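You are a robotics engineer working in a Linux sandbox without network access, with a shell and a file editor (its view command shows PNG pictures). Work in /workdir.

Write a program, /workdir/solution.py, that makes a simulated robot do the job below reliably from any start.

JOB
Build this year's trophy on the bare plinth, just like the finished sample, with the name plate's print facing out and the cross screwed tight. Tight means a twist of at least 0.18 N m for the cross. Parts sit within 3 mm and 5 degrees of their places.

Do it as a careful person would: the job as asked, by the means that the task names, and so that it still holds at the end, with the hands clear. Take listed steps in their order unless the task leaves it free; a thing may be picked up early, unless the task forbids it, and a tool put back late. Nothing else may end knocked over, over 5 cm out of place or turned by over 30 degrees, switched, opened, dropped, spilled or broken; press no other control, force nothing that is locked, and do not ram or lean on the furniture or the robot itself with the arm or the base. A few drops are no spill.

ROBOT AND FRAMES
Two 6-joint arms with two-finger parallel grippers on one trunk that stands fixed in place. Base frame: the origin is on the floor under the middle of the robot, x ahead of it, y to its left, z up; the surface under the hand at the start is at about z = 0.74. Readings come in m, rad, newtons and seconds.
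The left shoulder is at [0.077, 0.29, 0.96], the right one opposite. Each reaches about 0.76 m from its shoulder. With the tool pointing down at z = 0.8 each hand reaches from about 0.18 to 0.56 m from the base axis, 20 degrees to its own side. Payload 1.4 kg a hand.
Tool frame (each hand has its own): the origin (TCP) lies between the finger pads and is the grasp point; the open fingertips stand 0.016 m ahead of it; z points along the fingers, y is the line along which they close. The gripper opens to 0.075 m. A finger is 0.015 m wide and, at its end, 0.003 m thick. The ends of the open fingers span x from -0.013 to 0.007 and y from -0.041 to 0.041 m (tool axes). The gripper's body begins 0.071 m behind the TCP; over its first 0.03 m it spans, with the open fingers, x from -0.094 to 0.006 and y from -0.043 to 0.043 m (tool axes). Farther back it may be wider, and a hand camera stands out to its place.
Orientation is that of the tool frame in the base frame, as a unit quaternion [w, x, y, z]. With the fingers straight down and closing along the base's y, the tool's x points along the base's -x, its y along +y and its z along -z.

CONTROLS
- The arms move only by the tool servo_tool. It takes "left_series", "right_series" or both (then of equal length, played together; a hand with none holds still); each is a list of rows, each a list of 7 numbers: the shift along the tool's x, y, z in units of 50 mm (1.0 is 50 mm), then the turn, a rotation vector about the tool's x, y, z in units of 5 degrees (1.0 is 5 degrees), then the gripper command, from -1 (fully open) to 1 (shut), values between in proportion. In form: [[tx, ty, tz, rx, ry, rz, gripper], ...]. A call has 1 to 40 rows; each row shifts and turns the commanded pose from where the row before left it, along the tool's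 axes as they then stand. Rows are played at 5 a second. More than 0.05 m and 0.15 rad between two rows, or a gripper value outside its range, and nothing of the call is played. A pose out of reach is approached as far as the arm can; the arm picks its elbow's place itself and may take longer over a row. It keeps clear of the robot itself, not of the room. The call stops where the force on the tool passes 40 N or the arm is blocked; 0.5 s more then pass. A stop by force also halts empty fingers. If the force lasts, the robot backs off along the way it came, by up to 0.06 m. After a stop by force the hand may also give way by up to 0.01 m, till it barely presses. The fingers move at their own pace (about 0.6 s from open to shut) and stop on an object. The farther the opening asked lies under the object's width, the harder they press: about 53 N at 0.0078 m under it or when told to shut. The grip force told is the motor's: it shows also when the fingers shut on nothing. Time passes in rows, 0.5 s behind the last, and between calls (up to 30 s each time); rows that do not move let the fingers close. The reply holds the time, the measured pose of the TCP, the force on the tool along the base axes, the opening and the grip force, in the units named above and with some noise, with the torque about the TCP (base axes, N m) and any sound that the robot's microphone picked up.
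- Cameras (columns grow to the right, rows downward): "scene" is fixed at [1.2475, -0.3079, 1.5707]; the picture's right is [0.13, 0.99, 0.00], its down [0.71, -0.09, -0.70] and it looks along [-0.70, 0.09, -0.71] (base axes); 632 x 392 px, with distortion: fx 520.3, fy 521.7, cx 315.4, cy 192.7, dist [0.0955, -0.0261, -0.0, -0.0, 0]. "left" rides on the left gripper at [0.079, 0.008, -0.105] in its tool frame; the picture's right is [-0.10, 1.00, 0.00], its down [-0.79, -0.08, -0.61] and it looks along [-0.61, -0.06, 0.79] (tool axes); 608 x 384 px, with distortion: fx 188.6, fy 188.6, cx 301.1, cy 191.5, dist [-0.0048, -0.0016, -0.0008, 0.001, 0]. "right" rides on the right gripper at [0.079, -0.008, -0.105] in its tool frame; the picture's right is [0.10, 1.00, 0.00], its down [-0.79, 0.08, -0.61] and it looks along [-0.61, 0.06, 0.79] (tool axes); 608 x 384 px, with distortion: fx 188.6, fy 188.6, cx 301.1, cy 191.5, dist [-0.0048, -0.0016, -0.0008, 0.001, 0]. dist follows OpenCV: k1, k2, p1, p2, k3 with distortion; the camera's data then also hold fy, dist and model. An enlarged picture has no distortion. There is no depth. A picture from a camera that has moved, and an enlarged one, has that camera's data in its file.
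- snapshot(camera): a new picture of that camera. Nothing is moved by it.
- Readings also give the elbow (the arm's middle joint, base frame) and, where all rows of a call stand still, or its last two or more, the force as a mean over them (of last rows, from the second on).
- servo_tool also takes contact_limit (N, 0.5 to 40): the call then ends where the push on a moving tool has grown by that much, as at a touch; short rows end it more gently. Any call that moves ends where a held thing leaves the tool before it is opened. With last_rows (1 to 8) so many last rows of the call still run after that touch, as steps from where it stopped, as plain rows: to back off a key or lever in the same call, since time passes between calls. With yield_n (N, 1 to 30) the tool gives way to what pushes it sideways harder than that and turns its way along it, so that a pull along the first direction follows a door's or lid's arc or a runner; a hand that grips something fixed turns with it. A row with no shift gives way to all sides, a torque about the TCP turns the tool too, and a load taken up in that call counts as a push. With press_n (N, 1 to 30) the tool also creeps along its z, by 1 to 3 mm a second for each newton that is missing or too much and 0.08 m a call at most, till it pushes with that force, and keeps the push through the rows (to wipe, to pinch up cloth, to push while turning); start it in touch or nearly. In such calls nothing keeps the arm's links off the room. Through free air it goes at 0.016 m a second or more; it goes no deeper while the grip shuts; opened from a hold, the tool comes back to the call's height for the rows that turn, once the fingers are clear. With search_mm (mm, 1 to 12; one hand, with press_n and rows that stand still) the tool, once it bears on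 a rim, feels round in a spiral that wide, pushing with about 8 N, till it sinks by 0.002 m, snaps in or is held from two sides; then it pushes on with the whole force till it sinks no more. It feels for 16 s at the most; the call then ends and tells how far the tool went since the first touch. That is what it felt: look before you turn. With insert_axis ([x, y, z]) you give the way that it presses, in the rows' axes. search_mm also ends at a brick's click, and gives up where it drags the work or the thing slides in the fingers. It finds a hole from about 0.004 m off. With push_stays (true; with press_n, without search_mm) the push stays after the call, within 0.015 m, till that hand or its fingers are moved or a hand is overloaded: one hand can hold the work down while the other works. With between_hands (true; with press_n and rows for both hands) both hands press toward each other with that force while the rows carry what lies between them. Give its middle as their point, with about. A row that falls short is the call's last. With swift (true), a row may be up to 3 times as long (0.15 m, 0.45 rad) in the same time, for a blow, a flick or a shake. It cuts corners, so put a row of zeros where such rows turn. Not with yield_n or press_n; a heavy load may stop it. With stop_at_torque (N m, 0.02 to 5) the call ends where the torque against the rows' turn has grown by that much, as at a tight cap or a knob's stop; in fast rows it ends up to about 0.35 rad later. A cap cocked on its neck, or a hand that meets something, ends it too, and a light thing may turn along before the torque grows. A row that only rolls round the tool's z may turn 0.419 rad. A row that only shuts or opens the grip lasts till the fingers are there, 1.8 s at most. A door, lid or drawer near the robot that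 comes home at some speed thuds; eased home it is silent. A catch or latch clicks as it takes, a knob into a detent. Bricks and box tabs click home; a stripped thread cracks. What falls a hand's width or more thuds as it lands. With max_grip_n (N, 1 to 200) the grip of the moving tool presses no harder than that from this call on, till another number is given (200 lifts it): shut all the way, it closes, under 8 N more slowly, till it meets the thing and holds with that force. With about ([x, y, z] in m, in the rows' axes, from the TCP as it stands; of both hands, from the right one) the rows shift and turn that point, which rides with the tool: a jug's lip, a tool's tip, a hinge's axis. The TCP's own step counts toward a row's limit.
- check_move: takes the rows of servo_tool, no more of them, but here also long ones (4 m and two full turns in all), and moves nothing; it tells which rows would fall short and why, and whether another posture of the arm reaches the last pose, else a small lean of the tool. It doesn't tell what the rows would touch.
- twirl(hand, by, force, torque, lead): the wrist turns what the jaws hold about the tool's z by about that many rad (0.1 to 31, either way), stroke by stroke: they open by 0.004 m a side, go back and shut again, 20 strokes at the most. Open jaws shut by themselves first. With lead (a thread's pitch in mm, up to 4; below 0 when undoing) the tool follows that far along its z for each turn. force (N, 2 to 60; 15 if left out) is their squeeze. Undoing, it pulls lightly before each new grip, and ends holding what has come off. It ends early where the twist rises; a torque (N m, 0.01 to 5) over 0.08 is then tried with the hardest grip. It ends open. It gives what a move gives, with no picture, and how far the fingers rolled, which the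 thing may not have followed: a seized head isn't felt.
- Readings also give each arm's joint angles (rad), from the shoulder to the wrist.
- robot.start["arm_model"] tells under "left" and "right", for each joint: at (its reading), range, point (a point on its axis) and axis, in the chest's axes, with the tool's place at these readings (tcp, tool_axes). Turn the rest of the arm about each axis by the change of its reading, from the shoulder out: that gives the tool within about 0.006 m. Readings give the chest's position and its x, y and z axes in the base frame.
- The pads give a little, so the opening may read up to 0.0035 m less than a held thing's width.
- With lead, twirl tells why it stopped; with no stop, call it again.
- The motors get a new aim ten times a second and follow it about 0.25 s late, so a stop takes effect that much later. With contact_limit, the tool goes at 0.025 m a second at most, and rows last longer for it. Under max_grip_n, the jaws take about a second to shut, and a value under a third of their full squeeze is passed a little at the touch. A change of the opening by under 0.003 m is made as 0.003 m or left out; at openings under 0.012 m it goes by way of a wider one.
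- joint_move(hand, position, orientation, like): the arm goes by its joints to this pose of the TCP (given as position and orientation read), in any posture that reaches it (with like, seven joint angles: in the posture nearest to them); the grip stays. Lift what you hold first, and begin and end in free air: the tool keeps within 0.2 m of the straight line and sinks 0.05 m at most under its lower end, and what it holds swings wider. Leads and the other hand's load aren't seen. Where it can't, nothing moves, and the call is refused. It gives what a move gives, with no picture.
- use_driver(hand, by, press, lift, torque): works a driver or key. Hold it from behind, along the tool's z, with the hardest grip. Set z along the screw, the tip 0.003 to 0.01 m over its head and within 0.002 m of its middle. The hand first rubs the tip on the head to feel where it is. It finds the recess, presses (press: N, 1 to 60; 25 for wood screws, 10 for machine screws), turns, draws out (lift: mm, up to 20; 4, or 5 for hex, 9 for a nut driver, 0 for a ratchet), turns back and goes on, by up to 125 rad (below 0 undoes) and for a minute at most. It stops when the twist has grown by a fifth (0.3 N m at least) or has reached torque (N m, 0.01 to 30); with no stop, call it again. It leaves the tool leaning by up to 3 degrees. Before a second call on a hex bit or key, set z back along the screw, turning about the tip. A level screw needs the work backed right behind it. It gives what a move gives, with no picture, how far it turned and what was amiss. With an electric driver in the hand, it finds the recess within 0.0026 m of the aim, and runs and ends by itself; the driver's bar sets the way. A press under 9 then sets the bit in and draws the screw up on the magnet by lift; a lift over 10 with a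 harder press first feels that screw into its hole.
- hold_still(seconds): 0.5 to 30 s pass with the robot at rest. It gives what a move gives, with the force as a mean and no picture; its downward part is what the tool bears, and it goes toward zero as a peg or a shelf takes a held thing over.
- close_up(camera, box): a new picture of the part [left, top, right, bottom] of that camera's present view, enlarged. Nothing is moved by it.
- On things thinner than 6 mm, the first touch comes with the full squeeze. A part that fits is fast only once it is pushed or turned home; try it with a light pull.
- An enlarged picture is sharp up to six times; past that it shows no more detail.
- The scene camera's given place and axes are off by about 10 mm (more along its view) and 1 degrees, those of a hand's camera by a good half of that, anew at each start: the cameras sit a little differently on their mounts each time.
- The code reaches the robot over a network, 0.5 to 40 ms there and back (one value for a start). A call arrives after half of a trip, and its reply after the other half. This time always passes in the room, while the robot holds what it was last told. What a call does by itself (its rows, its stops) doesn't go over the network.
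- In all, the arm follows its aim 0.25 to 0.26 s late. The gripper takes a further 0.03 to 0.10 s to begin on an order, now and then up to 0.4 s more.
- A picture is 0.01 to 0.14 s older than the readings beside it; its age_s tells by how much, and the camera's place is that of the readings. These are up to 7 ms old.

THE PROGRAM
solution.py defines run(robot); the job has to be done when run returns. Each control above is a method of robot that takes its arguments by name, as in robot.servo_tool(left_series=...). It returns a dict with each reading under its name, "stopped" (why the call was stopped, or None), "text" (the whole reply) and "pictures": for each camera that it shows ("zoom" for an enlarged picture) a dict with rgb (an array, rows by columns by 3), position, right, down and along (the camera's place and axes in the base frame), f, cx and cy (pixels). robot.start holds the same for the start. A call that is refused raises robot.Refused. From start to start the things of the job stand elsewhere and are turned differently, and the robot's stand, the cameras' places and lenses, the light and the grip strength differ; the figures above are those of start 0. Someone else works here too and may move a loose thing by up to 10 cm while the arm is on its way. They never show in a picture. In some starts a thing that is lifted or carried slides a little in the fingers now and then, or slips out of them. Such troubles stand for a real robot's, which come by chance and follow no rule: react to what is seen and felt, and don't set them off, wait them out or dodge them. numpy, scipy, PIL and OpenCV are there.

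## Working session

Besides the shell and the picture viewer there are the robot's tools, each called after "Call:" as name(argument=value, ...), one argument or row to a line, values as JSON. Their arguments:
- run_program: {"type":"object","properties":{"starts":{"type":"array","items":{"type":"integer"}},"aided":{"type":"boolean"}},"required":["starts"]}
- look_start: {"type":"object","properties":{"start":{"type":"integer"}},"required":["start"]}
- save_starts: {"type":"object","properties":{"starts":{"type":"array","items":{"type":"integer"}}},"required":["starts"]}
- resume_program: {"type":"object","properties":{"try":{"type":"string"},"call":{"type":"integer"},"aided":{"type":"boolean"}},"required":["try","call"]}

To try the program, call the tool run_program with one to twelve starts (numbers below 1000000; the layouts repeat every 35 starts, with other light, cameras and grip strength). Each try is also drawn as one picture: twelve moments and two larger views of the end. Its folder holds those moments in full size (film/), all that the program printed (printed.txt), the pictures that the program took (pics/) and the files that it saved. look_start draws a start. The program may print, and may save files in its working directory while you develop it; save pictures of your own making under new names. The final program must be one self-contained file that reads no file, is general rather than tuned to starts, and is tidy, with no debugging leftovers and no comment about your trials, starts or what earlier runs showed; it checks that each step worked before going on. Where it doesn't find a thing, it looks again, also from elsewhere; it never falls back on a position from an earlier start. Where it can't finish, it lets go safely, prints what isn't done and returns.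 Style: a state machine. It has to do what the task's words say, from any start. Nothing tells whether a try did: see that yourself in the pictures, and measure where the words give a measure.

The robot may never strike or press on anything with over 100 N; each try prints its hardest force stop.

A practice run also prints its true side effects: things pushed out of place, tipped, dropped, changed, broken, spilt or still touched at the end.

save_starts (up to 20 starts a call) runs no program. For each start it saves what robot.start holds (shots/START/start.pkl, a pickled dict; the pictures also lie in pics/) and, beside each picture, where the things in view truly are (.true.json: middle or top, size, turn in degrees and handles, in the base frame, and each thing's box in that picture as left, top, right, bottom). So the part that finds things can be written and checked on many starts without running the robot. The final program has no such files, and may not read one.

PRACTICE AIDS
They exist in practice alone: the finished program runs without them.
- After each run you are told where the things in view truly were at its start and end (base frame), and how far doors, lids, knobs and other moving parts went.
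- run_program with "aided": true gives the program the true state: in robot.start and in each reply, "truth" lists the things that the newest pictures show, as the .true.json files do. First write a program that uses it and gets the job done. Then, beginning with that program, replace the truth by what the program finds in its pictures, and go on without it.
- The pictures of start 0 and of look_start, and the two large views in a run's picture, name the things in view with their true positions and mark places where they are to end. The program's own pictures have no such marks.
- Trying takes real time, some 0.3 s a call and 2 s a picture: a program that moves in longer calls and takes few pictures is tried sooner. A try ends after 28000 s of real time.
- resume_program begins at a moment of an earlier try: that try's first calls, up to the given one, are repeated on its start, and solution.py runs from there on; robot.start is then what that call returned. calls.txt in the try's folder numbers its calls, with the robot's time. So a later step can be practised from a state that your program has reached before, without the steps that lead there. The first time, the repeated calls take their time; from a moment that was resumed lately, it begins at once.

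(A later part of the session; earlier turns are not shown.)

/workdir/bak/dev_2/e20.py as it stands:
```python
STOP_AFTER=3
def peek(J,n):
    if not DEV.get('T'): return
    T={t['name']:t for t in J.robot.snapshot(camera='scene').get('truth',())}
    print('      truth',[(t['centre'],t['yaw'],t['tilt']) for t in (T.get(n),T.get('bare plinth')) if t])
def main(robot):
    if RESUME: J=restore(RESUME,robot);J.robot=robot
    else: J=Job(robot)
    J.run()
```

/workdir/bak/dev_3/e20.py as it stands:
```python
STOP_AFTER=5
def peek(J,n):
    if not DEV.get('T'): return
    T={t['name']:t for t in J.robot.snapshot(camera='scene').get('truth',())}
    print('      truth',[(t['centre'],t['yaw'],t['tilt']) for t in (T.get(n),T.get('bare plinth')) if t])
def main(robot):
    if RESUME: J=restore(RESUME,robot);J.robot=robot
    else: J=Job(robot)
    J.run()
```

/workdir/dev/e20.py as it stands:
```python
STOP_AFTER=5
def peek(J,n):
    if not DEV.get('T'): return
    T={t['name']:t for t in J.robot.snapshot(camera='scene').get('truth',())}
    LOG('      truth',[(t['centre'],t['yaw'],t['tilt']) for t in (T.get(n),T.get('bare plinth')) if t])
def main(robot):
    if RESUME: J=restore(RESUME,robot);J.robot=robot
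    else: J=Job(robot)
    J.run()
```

Call:
run_program(
  starts=[2,5,6,7,8,10,11,14,50,52],
  aided=true,
)

```text
start 2: the program ran to its end; ended at 1635 s after 1152 calls; force stops 0; side effects: none; picture: runs/042_start2/film.png
truly, at the start (base frame, m): round foot middle [0.671, -0.304, 0.747], turned 148.0 degrees; large ring middle [0.478, 0.058, 0.745], turned -112.0 degrees; cone middle [0.307, 0.002, 0.753], turned 90.0 degrees; medium ring middle [0.306, -0.3, 0.745], turned 102.0 degrees; stem middle [0.68, -0.097, 0.757], turned -68.0 degrees; small ring middle [0.419, 0.245, 0.745], turned 46.0 degrees; collar middle [0.59, 0.001, 0.747], turned -140.0 degrees; neck middle [0.492, -0.23, 0.747], turned -172.0 degrees; crown middle [0.395, 0.009, 0.756], turned -68.0 degrees; name plate middle [0.512, -0.309, 0.76], turned -107.0 degrees; cross middle [0.385, -0.275, 0.748], turned 33.0 degrees; bare plinth middle [0.47, -0.11, 0.84], turned -90.0 degrees; plate holder middle [0.512, -0.309, 0.746], turned -107.0 degrees
truly, at the end (base frame, m): round foot middle [0.478, -0.11, 0.777], turned 167.0 degrees; large ring middle [0.479, -0.11, 0.789], turned -127.0 degrees; cone middle [0.478, -0.11, 0.807], turned 95.0 degrees; medium ring middle [0.479, -0.11, 0.825], turned -176.0 degrees; stem middle [0.479, -0.11, 0.846], turned -65.0 degrees; small ring middle [0.478, -0.111, 0.868], turned 6.0 degrees; collar middle [0.479, -0.11, 0.88], turned -157.0 degrees; neck middle [0.479, -0.11, 0.894], turned -129.0 degrees; crown middle [0.479, -0.11, 0.917], turned -80.0 degrees; name plate middle [0.418, -0.109, 0.778], turned -90.0 degrees; cross middle [0.478, -0.11, 0.952], turned -40.0 degrees; plate holder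 middle [0.513, -0.309, 0.746], turned -107.0 degrees; bare plinth middle [0.47, -0.11, 0.84], turned -90.0 degrees
Trouble in THREAD: the collar or the rod was not found in the right picture
Trouble in THREAD: the collar or the rod was not found in the right picture
Trouble in THREAD: the collar or the rod was not found in the right picture
Trouble in THREAD: the collar did not go on the rod
Trouble in START_CROSS: the cross did not go on the rod
Trouble in START_CROSS: the cross did not go on the rod
   ! 845 stopped in row 9 (left hand): the arm was blocked (hand on something outside); the commanded pose is now the measured one []
The trophy is built and its cross is tight.
real time 3043

start 5: the program ran to its end; ended at 1558 s after 1076 calls; force stops 0; side effects: none; picture: runs/042_start5/film.png
truly, at the start (base frame, m): round foot middle [0.35, 0.109, 0.747], turned -147.0 degrees; large ring middle [0.368, -0.129, 0.745], turned -47.0 degrees; cone middle [0.442, 0.235, 0.753], turned -132.0 degrees; medium ring middle [0.506, 0.128, 0.745], turned -101.0 degrees; stem middle [0.468, -0.22, 0.757], turned 68.0 degrees; small ring middle [0.575, 0.062, 0.745], turned -11.0 degrees; collar middle [0.344, 0.199, 0.747], turned -23.0 degrees; neck middle [0.291, -0.164, 0.747], turned 66.0 degrees; crown middle [0.517, -0.136, 0.756], turned 73.0 degrees; name plate middle [0.665, -0.217, 0.76], turned -115.0 degrees; cross middle [0.45, -0.132, 0.748], turned 101.0 degrees; bare plinth middle [0.47, -0.01, 0.84], turned -90.0 degrees
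truly, at the end (base frame, m): round foot middle [0.478, -0.01, 0.777], turned -143.0 degrees; large ring middle [0.478, -0.01, 0.789], turned -39.0 degrees; cone middle [0.479, -0.01, 0.807], turned -161.0 degrees; medium ring middle [0.479, -0.01, 0.825], turned -100.0 degrees; stem middle [0.479, -0.01, 0.846], turned 89.0 degrees; small ring middle [0.479, -0.01, 0.868], turned 18.0 degrees; collar middle [0.479, -0.01, 0.88], turned -32.0 degrees; neck middle [0.479, -0.01, 0.894], turned 31.0 degrees; crown middle [0.479, -0.01, 0.917], turned 80.0 degrees; name plate middle [0.418, -0.009, 0.778], turned -90.0 degrees; cross middle [0.478, -0.01, 0.952], turned -26.0 degrees
   ! 334 stopped in row 13 (left hand): the held thing left the tool; the commanded pose is now the measured one []
Trouble in THREAD: the left arm was stopped (stopped in row 13 (left hand): the held thing left the tool; the commanded pose is now the measured one)
Trouble in VERIFY: the medium ring is not in its place
Trouble in START_CROSS: the cross did not go on the rod
Trouble in START_CROSS: the cross did not go on the rod
The trophy is built and its cross is tight.
real time 2914

start 6: the program ran to its end; ended at 1596 s after 1097 calls; force stops 0; side effects: none; picture: runs/042_start6/film.png
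truly, at the start (base frame, m): round foot middle [0.598, -0.325, 0.747], turned 161.0 degrees; large ring middle [0.353, -0.191, 0.745], turned 164.0 degrees; cone middle [0.351, 0.044, 0.753], turned -79.0 degrees; medium ring middle [0.444, -0.193, 0.745], turned 180.0 degrees; stem middle [0.288, -0.205, 0.757], turned -34.0 degrees; small ring middle [0.498, 0.102, 0.745], turned -65.0 degrees; collar middle [0.574, 0.094, 0.747], turned 122.0 degrees; neck middle [0.255, -0.094, 0.747], turned 90.0 degrees; crown middle [0.269, 0.2, 0.756], turned -123.0 degrees; name plate middle [0.459, -0.367, 0.76], turned -66.0 degrees; cross middle [0.575, -0.18, 0.748], turned 162.0 degrees; bare plinth middle [0.42, -0.06, 0.84], turned -90.0 degrees; plate holder middle [0.459, -0.367, 0.746], turned -66.0 degrees
truly, at the end (base frame, m): round foot middle [0.428, -0.06, 0.777], turned -164.0 degrees; large ring middle [0.428, -0.061, 0.789], turned 161.0 degrees; cone middle [0.428, -0.06, 0.807], turned -83.0 degrees; medium ring middle [0.429, -0.06, 0.824], turned 179.0 degrees; stem middle [0.429, -0.06, 0.846], turned -72.0 degrees; small ring middle [0.429, -0.06, 0.868], turned -88.0 degrees; collar middle [0.429, -0.061, 0.88], turned 80.0 degrees; neck middle [0.429, -0.061, 0.894], turned 52.0 degrees; crown middle [0.428, -0.06, 0.917], turned -107.0 degrees; name plate middle [0.368, -0.059, 0.778], turned -90.0 degrees; cross middle [0.428, -0.06, 0.952], turned -34.0 degrees; plate holder middle [0.459, -0.368, 0.746], turned -66.0 degrees; bare plinth middle [0.42, -0.06, 0.84], turned -90.0 degrees
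Trouble in THREAD: the collar did not go on the rod
Trouble in THREAD: the collar or the rod was not found in the right picture
Trouble in THREAD: the collar or the rod was not found in the right picture
Trouble in THREAD: the neck did not go on the rod
Trouble in START_CROSS: the cross did not go on the rod
The trophy is built and its cross is tight.
real time 2970

start 7: the program ran to its end; ended at 1096 s after 796 calls; force stops 0; side effects: none; picture: runs/042_start7/film.png
truly, at the start (base frame, m): round foot middle [0.372, -0.013, 0.747], turned 57.0 degrees; large ring middle [0.588, 0.21, 0.745], turned -71.0 degrees; cone middle [0.522, 0.312, 0.753], turned 82.0 degrees; medium ring middle [0.498, 0.179, 0.745], turned 100.0 degrees; stem middle [0.738, -0.108, 0.757], turned 58.0 degrees; small ring middle [0.426, 0.059, 0.745], turned -8.0 degrees; collar middle [0.511, -0.164, 0.747], turned -132.0 degrees; neck middle [0.633, -0.169, 0.747], turned -3.0 degrees; crown middle [0.508, 0.4, 0.756], turned -27.0 degrees; name plate middle [0.703, -0.273, 0.76], turned -74.0 degrees; cross middle [0.408, -0.139, 0.748], turned -12.0 degrees; bare plinth middle [0.52, -0.01, 0.84], turned -90.0 degrees
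truly, at the end (base frame, m): round foot middle [0.528, -0.011, 0.777], turned 58.0 degrees; large ring middle [0.528, -0.01, 0.789], turned -94.0 degrees; cone middle [0.528, -0.011, 0.807], turned 46.0 degrees; medium ring middle [0.528, -0.01, 0.825], turned 81.0 degrees; stem middle [0.738, -0.108, 0.757], turned 58.0 degrees; small ring middle [0.426, 0.059, 0.745], turned -8.0 degrees; collar middle [0.511, -0.164, 0.747], turned -132.0 degrees; neck middle [0.633, -0.169, 0.747], turned -3.0 degrees; crown middle [0.508, 0.4, 0.756], turned -27.0 degrees; name plate middle [0.468, -0.011, 0.778], turned -90.0 degrees; cross middle [0.408, -0.139, 0.748], turned -12.0 degrees; bare plinth middle [0.52, -0.01, 0.84], turned -90.0 degrees
Trouble in THREAD: the round foot did not go on the rod
Trouble in CHOOSE: the stem was not found
Trouble in CHOOSE: the stem was not found
Trouble in CHOOSE: the stem was not found
Trouble in PICK: no hand can get at the stem
Trouble in CHOOSE: the stem was not found
Trouble in CHOOSE: the stem was not found
real time 961

start 8: the program ran to its end; ended at 1434 s after 957 calls; force stops 0; side effects: none; picture: runs/042_start8/film.png
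truly, at the start (base frame, m): round foot middle [0.277, 0.048, 0.747], turned -111.0 degrees; large ring middle [0.559, 0.088, 0.745], turned 10.0 degrees; cone middle [0.365, 0.2, 0.753], turned -3.0 degrees; medium ring middle [0.338, -0.258, 0.745], turned -6.0 degrees; stem middle [0.4, -0.208, 0.757], turned 57.0 degrees; small ring middle [0.353, 0.314, 0.745], turned -58.0 degrees; collar middle [0.358, -0.078, 0.747], turned 101.0 degrees; neck middle [0.353, 0.146, 0.747], turned -50.0 degrees; crown middle [0.405, 0.388, 0.756], turned 153.0 degrees; name plate middle [0.615, -0.217, 0.76], turned -69.0 degrees; cross middle [0.423, 0.177, 0.748], turned 3.0 degrees; bare plinth middle [0.42, 0.04, 0.84], turned -90.0 degrees
truly, at the end (base frame, m): round foot middle [0.428, 0.04, 0.777], turned -72.0 degrees; large ring middle [0.428, 0.04, 0.789], turned -1.0 degrees; cone middle [0.428, 0.04, 0.807], turned -6.0 degrees; medium ring middle [0.428, 0.04, 0.824], turned -5.0 degrees; stem middle [0.429, 0.04, 0.846], turned 80.0 degrees; small ring middle [0.428, 0.039, 0.868], turned -131.0 degrees; collar middle [0.429, 0.04, 0.88], turned 71.0 degrees; neck middle [0.429, 0.04, 0.894], turned -50.0 degrees; crown middle [0.428, 0.039, 0.917], turned 95.0 degrees; name plate middle [0.368, 0.041, 0.778], turned -90.0 degrees; cross middle [0.428, 0.04, 0.952], turned -96.0 degrees; bare plinth middle [0.42, 0.04, 0.84], turned -90.0 degrees
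The trophy is built and its cross is tight.
real time 2774

start 10: the program ran to its end; ended at 1549 s after 1075 calls; force stops 0; side effects: none; picture: runs/042_start10/film.png
truly, at the start (base frame, m): round foot middle [0.487, -0.119, 0.747], turned 8.0 degrees; large ring middle [0.585, -0.019, 0.745], turned 72.0 degrees; cone middle [0.357, 0.175, 0.753], turned 94.0 degrees; medium ring middle [0.563, -0.335, 0.745], turned 57.0 degrees; stem middle [0.593, -0.113, 0.757], turned -168.0 degrees; small ring middle [0.416, 0.328, 0.745], turned -59.0 degrees; collar middle [0.638, 0.271, 0.747], turned 93.0 degrees; neck middle [0.323, -0.089, 0.747], turned 36.0 degrees; crown middle [0.335, -0.011, 0.756], turned 158.0 degrees; name plate middle [0.462, -0.271, 0.76], turned -81.0 degrees; cross middle [0.61, 0.177, 0.748], turned -150.0 degrees; plate holder middle [0.462, -0.271, 0.746], turned -81.0 degrees; bare plinth middle [0.47, 0.09, 0.84], turned -90.0 degrees
truly, at the end (base frame, m): round foot middle [0.478, 0.09, 0.777], turned 28.0 degrees; large ring middle [0.478, 0.09, 0.789], turned 65.0 degrees; cone middle [0.478, 0.09, 0.807], turned 90.0 degrees; medium ring middle [0.478, 0.09, 0.824], turned 102.0 degrees; stem middle [0.478, 0.09, 0.846], turned -146.0 degrees; small ring middle [0.478, 0.09, 0.868], turned -93.0 degrees; collar middle [0.479, 0.09, 0.88], turned 76.0 degrees; neck middle [0.478, 0.09, 0.894], turned 19.0 degrees; crown middle [0.478, 0.09, 0.917], turned 147.0 degrees; name plate middle [0.418, 0.091, 0.778], turned -90.0 degrees; cross middle [0.478, 0.09, 0.952], turned -16.0 degrees; plate holder middle [0.462, -0.271, 0.746], turned -81.0 degrees; bare plinth middle [0.47,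 0.09, 0.84], turned -90.0 degrees
   ! 202 stopped in row 8 (right hand): the held thing left the tool; the commanded pose is now the measured one []
Trouble in PICK: the right arm was stopped (stopped in row 8 (right hand): the held thing left the tool; the commanded pose is now the measured one)
Trouble in ROUTE: the large ring is not seen in the hand
Trouble in VERIFY: the large ring is not in its place
Trouble in THREAD: the collar did not go on the rod
   ! 815 stopped in row 9 (right hand): the arm was blocked (hand on something outside); the commanded pose is now the measured one []
The trophy is built and its cross is tight.
real time 2830

start 11: the program ran to its end; ended at 1425 s after 990 calls; force stops 0; side effects: none; picture: runs/042_start11/film.png
truly, at the start (base frame, m): round foot middle [0.327, -0.362, 0.747], turned -27.0 degrees; large ring middle [0.269, -0.05, 0.745], turned -39.0 degrees; cone middle [0.32, 0.311, 0.753], turned 82.0 degrees; medium ring middle [0.39, -0.219, 0.745], turned -175.0 degrees; stem middle [0.43, -0.268, 0.757], turned -101.0 degrees; small ring middle [0.478, 0.237, 0.745], turned 58.0 degrees; collar middle [0.493, -0.126, 0.747], turned -8.0 degrees; neck middle [0.361, -0.147, 0.747], turned -91.0 degrees; crown middle [0.341, 0.119, 0.756], turned -96.0 degrees; name plate middle [0.625, -0.181, 0.76], turned -125.0 degrees; cross middle [0.313, -0.267, 0.748], turned -160.0 degrees; bare plinth middle [0.42, -0.01, 0.84], turned -90.0 degrees; finished trophy middle [0.576, 0.102, 0.857], turned -89.0 degrees; plate holder middle [0.625, -0.181, 0.746], turned -125.0 degrees
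truly, at the end (base frame, m): round foot middle [0.428, -0.011, 0.777], turned 52.0 degrees; large ring middle [0.428, -0.011, 0.789], turned -5.0 degrees; cone middle [0.428, -0.01, 0.807], turned 91.0 degrees; medium ring middle [0.429, -0.01, 0.825], turned -139.0 degrees; stem middle [0.429, -0.01, 0.846], turned -72.0 degrees; small ring middle [0.428, -0.011, 0.868], turned 23.0 degrees; collar middle [0.428, -0.01, 0.88], turned 2.0 degrees; neck middle [0.428, -0.011, 0.894], turned -87.0 degrees; crown middle [0.428, -0.011, 0.917], turned -112.0 degrees; name plate middle [0.368, -0.01, 0.778], turned -90.0 degrees; cross middle [0.428, -0.01, 0.952], turned -28.0 degrees
Trouble in START_CROSS: the cross did not go on the rod
Trouble in START_CROSS: the cross did not go on the rod
The trophy is built and its cross is tight.
real time 2850

start 14: the program ran to its end; ended at 88 s after 98 calls; force stops 0; side effects: none; picture: runs/042_start14/film.png
truly, at the start (base frame, m): round foot middle [0.539, -0.298, 0.747], turned -144.0 degrees; large ring middle [0.533, -0.069, 0.745], turned -11.0 degrees; cone middle [0.343, 0.098, 0.753], turned -165.0 degrees; medium ring middle [0.302, -0.408, 0.745], turned 32.0 degrees; stem middle [0.215, -0.251, 0.757], turned -154.0 degrees; small ring middle [0.278, 0.061, 0.745], turned -13.0 degrees; collar middle [0.267, 0.133, 0.747], turned 165.0 degrees; neck middle [0.439, -0.191, 0.747], turned -67.0 degrees; crown middle [0.224, -0.047, 0.756], turned 29.0 degrees; name plate middle [0.348, -0.26, 0.76], turned -118.0 degrees; cross middle [0.441, -0.427, 0.748], turned 2.0 degrees; bare plinth middle [0.37, -0.06, 0.84], turned -90.0 degrees; plate holder middle [0.348,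 -0.26, 0.746], turned -118.0 degrees; sample sign middle [0.603, 0.23, 0.76], turned -90.0 degrees; finished trophy middle [0.671, 0.028, 0.857], turned -74.0 degrees
truly, at the end (base frame, m): round foot middle [0.539, -0.298, 0.747], turned -144.0 degrees; large ring middle [0.533, -0.069, 0.745], turned -11.0 degrees; cone middle [0.343, 0.098, 0.753], turned -165.0 degrees; medium ring middle [0.302, -0.408, 0.745], turned 32.0 degrees; stem middle [0.215, -0.251, 0.757], turned -154.0 degrees; small ring middle [0.278, 0.061, 0.745], turned -13.0 degrees; collar middle [0.267, 0.133, 0.747], turned 165.0 degrees; neck middle [0.439, -0.191, 0.747], turned -67.0 degrees; crown middle [0.224, -0.047, 0.756], turned 29.0 degrees; name plate middle [0.348, -0.26, 0.76], turned -118.0 degrees; cross middle [0.441, -0.427, 0.748], turned 2.0 degrees; plate holder middle [0.348, -0.26, 0.746], turned -118.0 degrees; bare plinth middle [0.37, -0.06, 0.84], turned -90.0 degrees
Trouble in CALIBRATE: the left fingers were not found in their camera's picture
Trouble in CALIBRATE: the left fingers were not found in their camera's picture
Trouble in CALIBRATE: the left fingers were not found in their camera's picture
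Trouble in CALIBRATE: the left fingers were not found in their camera's picture
Trouble in CALIBRATE: the left fingers were not found in their camera's picture
Trouble in CALIBRATE: the left fingers were not found in their camera's picture
real time 76

start 50: the program ran to its end; ended at 1481 s after 1006 calls; force stops 0; side effects: none; picture: runs/042_start50/film.png
truly, at the start (base frame, m): round foot middle [0.402, -0.38, 0.747], turned -31.0 degrees; large ring middle [0.497, -0.073, 0.745], turned -100.0 degrees; cone middle [0.236, 0.08, 0.753], turned 116.0 degrees; medium ring middle [0.182, -0.044, 0.745], turned -115.0 degrees; stem middle [0.413, -0.194, 0.757], turned 121.0 degrees; small ring middle [0.304, 0.167, 0.745], turned 59.0 degrees; collar middle [0.362, 0.186, 0.747], turned 149.0 degrees; neck middle [0.266, -0.209, 0.747], turned -107.0 degrees; crown middle [0.302, 0.319, 0.756], turned 9.0 degrees; name plate middle [0.522, -0.225, 0.76], turned -64.0 degrees; cross middle [0.325, -0.114, 0.748], turned -94.0 degrees; bare plinth middle [0.37, 0.04, 0.84], turned -90.0 degrees; plate holder middle [0.522, -0.225, 0.746], turned -64.0 degrees; finished trophy middle [0.654, 0.147, 0.857], turned -115.0 degrees; sample sign middle [0.603, 0.33, 0.76], turned -90.0 degrees
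truly, at the end (base frame, m): round foot middle [0.378, 0.04, 0.777], turned 39.0 degrees; large ring middle [0.378, 0.04, 0.789], turned -81.0 degrees; cone middle [0.378, 0.04, 0.807], turned 171.0 degrees; medium ring middle [0.378, 0.04, 0.824], turned -62.0 degrees; stem middle [0.379, 0.04, 0.846], turned 149.0 degrees; small ring middle [0.378, 0.04, 0.868], turned 40.0 degrees; collar middle [0.378, 0.039, 0.88], turned 126.0 degrees; neck middle [0.378, 0.04, 0.894], turned -138.0 degrees; crown middle [0.378, 0.039, 0.917], turned -87.0 degrees; name plate middle [0.318, 0.04, 0.778], turned -90.0 degrees; cross middle [0.378, 0.04, 0.952], turned -105.0 degrees; bare plinth middle [0.37, 0.04, 0.84], turned -90.0 degrees; plate holder middle [0.522, -0.226, 0.746], turned -64.0 degrees
Trouble in THREAD: the round foot did not go on the rod
Trouble in ROUTE: the medium ring is not seen in the hand
Trouble in ROUTE: the medium ring is not seen in the hand
The trophy is built and its cross is tight.
real time 2889

start 52: the program ran to its end; ended at 1509 s after 1018 calls; force stops 0; side effects: none; picture: runs/042_start52/film.png
truly, at the start (base frame, m): round foot middle [0.493, -0.231, 0.747], turned -114.0 degrees; large ring middle [0.347, 0.299, 0.745], turned -11.0 degrees; cone middle [0.562, 0.157, 0.753], turned 50.0 degrees; medium ring middle [0.384, -0.144, 0.745], turned -103.0 degrees; stem middle [0.212, -0.336, 0.757], turned -47.0 degrees; small ring middle [0.215, 0.004, 0.745], turned 41.0 degrees; collar middle [0.314, 0.127, 0.747], turned 117.0 degrees; neck middle [0.501, -0.002, 0.747], turned 57.0 degrees; crown middle [0.195, 0.127, 0.756], turned -143.0 degrees; name plate middle [0.35, -0.293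, 0.76], turned -90.0 degrees; cross middle [0.294, -0.207, 0.748], turned -43.0 degrees; bare plinth middle [0.37, -0.01, 0.84], turned -90.0 degrees; plate holder middle [0.35, -0.293, 0.746], turned -90.0 degrees; sample sign middle [0.603, 0.28, 0.76], turned -90.0 degrees
truly, at the end (base frame, m): round foot middle [0.378, -0.01, 0.777], turned -81.0 degrees; large ring middle [0.378, -0.011, 0.789], turned -9.0 degrees; cone middle [0.378, -0.01, 0.807], turned -12.0 degrees; medium ring middle [0.378, -0.01, 0.824], turned -89.0 degrees; stem middle [0.378, -0.01, 0.846], turned 10.0 degrees; small ring middle [0.379, -0.01, 0.868], turned 1.0 degrees; collar middle [0.378, -0.011, 0.88], turned 143.0 degrees; neck middle [0.379, -0.01, 0.894], turned 40.0 degrees; crown middle [0.378, -0.01, 0.917], turned 174.0 degrees; name plate middle [0.318, -0.01, 0.778], turned -90.0 degrees; cross middle [0.378, -0.01, 0.952], turned -106.0 degrees; plate holder middle [0.351, -0.293, 0.746], turned -90.0 degrees; bare plinth middle [0.37, -0.01, 0.84], turned -90.0 degrees; sample sign middle [0.603, 0.28, 0.76], turned -90.0 degrees
Trouble in THREAD: the collar or the rod was not found in the right picture
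Trouble in ROUTE: the crown is not seen in the hand
The trophy is built and its cross is tight.
real time 2882
```

```bash
cd /workdir && ls && wc -l dev/{a_geo,b_shapes,c_view,d_body,e_arm,f_find,g_plan,h_sight,i_job}.py dev/x_*.py dev/e20.py && cat mk.sh l.sh
```

```text
bak
dev
grid.py
l.sh
lay.py
mk.sh
mont.py
p.sh
pics
runs
sh.py
shots
solution.py
start0
tab.py
v
    92 dev/a_geo.py
   104 dev/b_shapes.py
   219 dev/c_view.py
   136 dev/d_body.py
   334 dev/e_arm.py
   261 dev/f_find.py
   247 dev/g_plan.py
   272 dev/h_sight.py
   490 dev/i_job.py
    16 dev/x_common.py
    52 dev/x_dev.py
    22 dev/x_truth.py
     9 dev/e20.py
  2254 total
#!/bin/bash
# usage: [R=checkpoint] mk.sh file...   (dev files after the library)
cd /workdir/dev && cat a_geo.py b_shapes.py c_view.py d_body.py e_arm.py f_find.py g_plan.py h_sight.py i_job.py $(for f in "$@"; do echo $f.py; done) > ../solution.py && echo "RESUME='$R'" >> ../solution.py && python3 -m py_compile ../solution.py && rm -rf ../__pycache__
cat /workdir/runs/$1/log.txt 2>/dev/null | sed 's/  */ /g' | grep -v '^$' | cut -c1-${2:-200}
```

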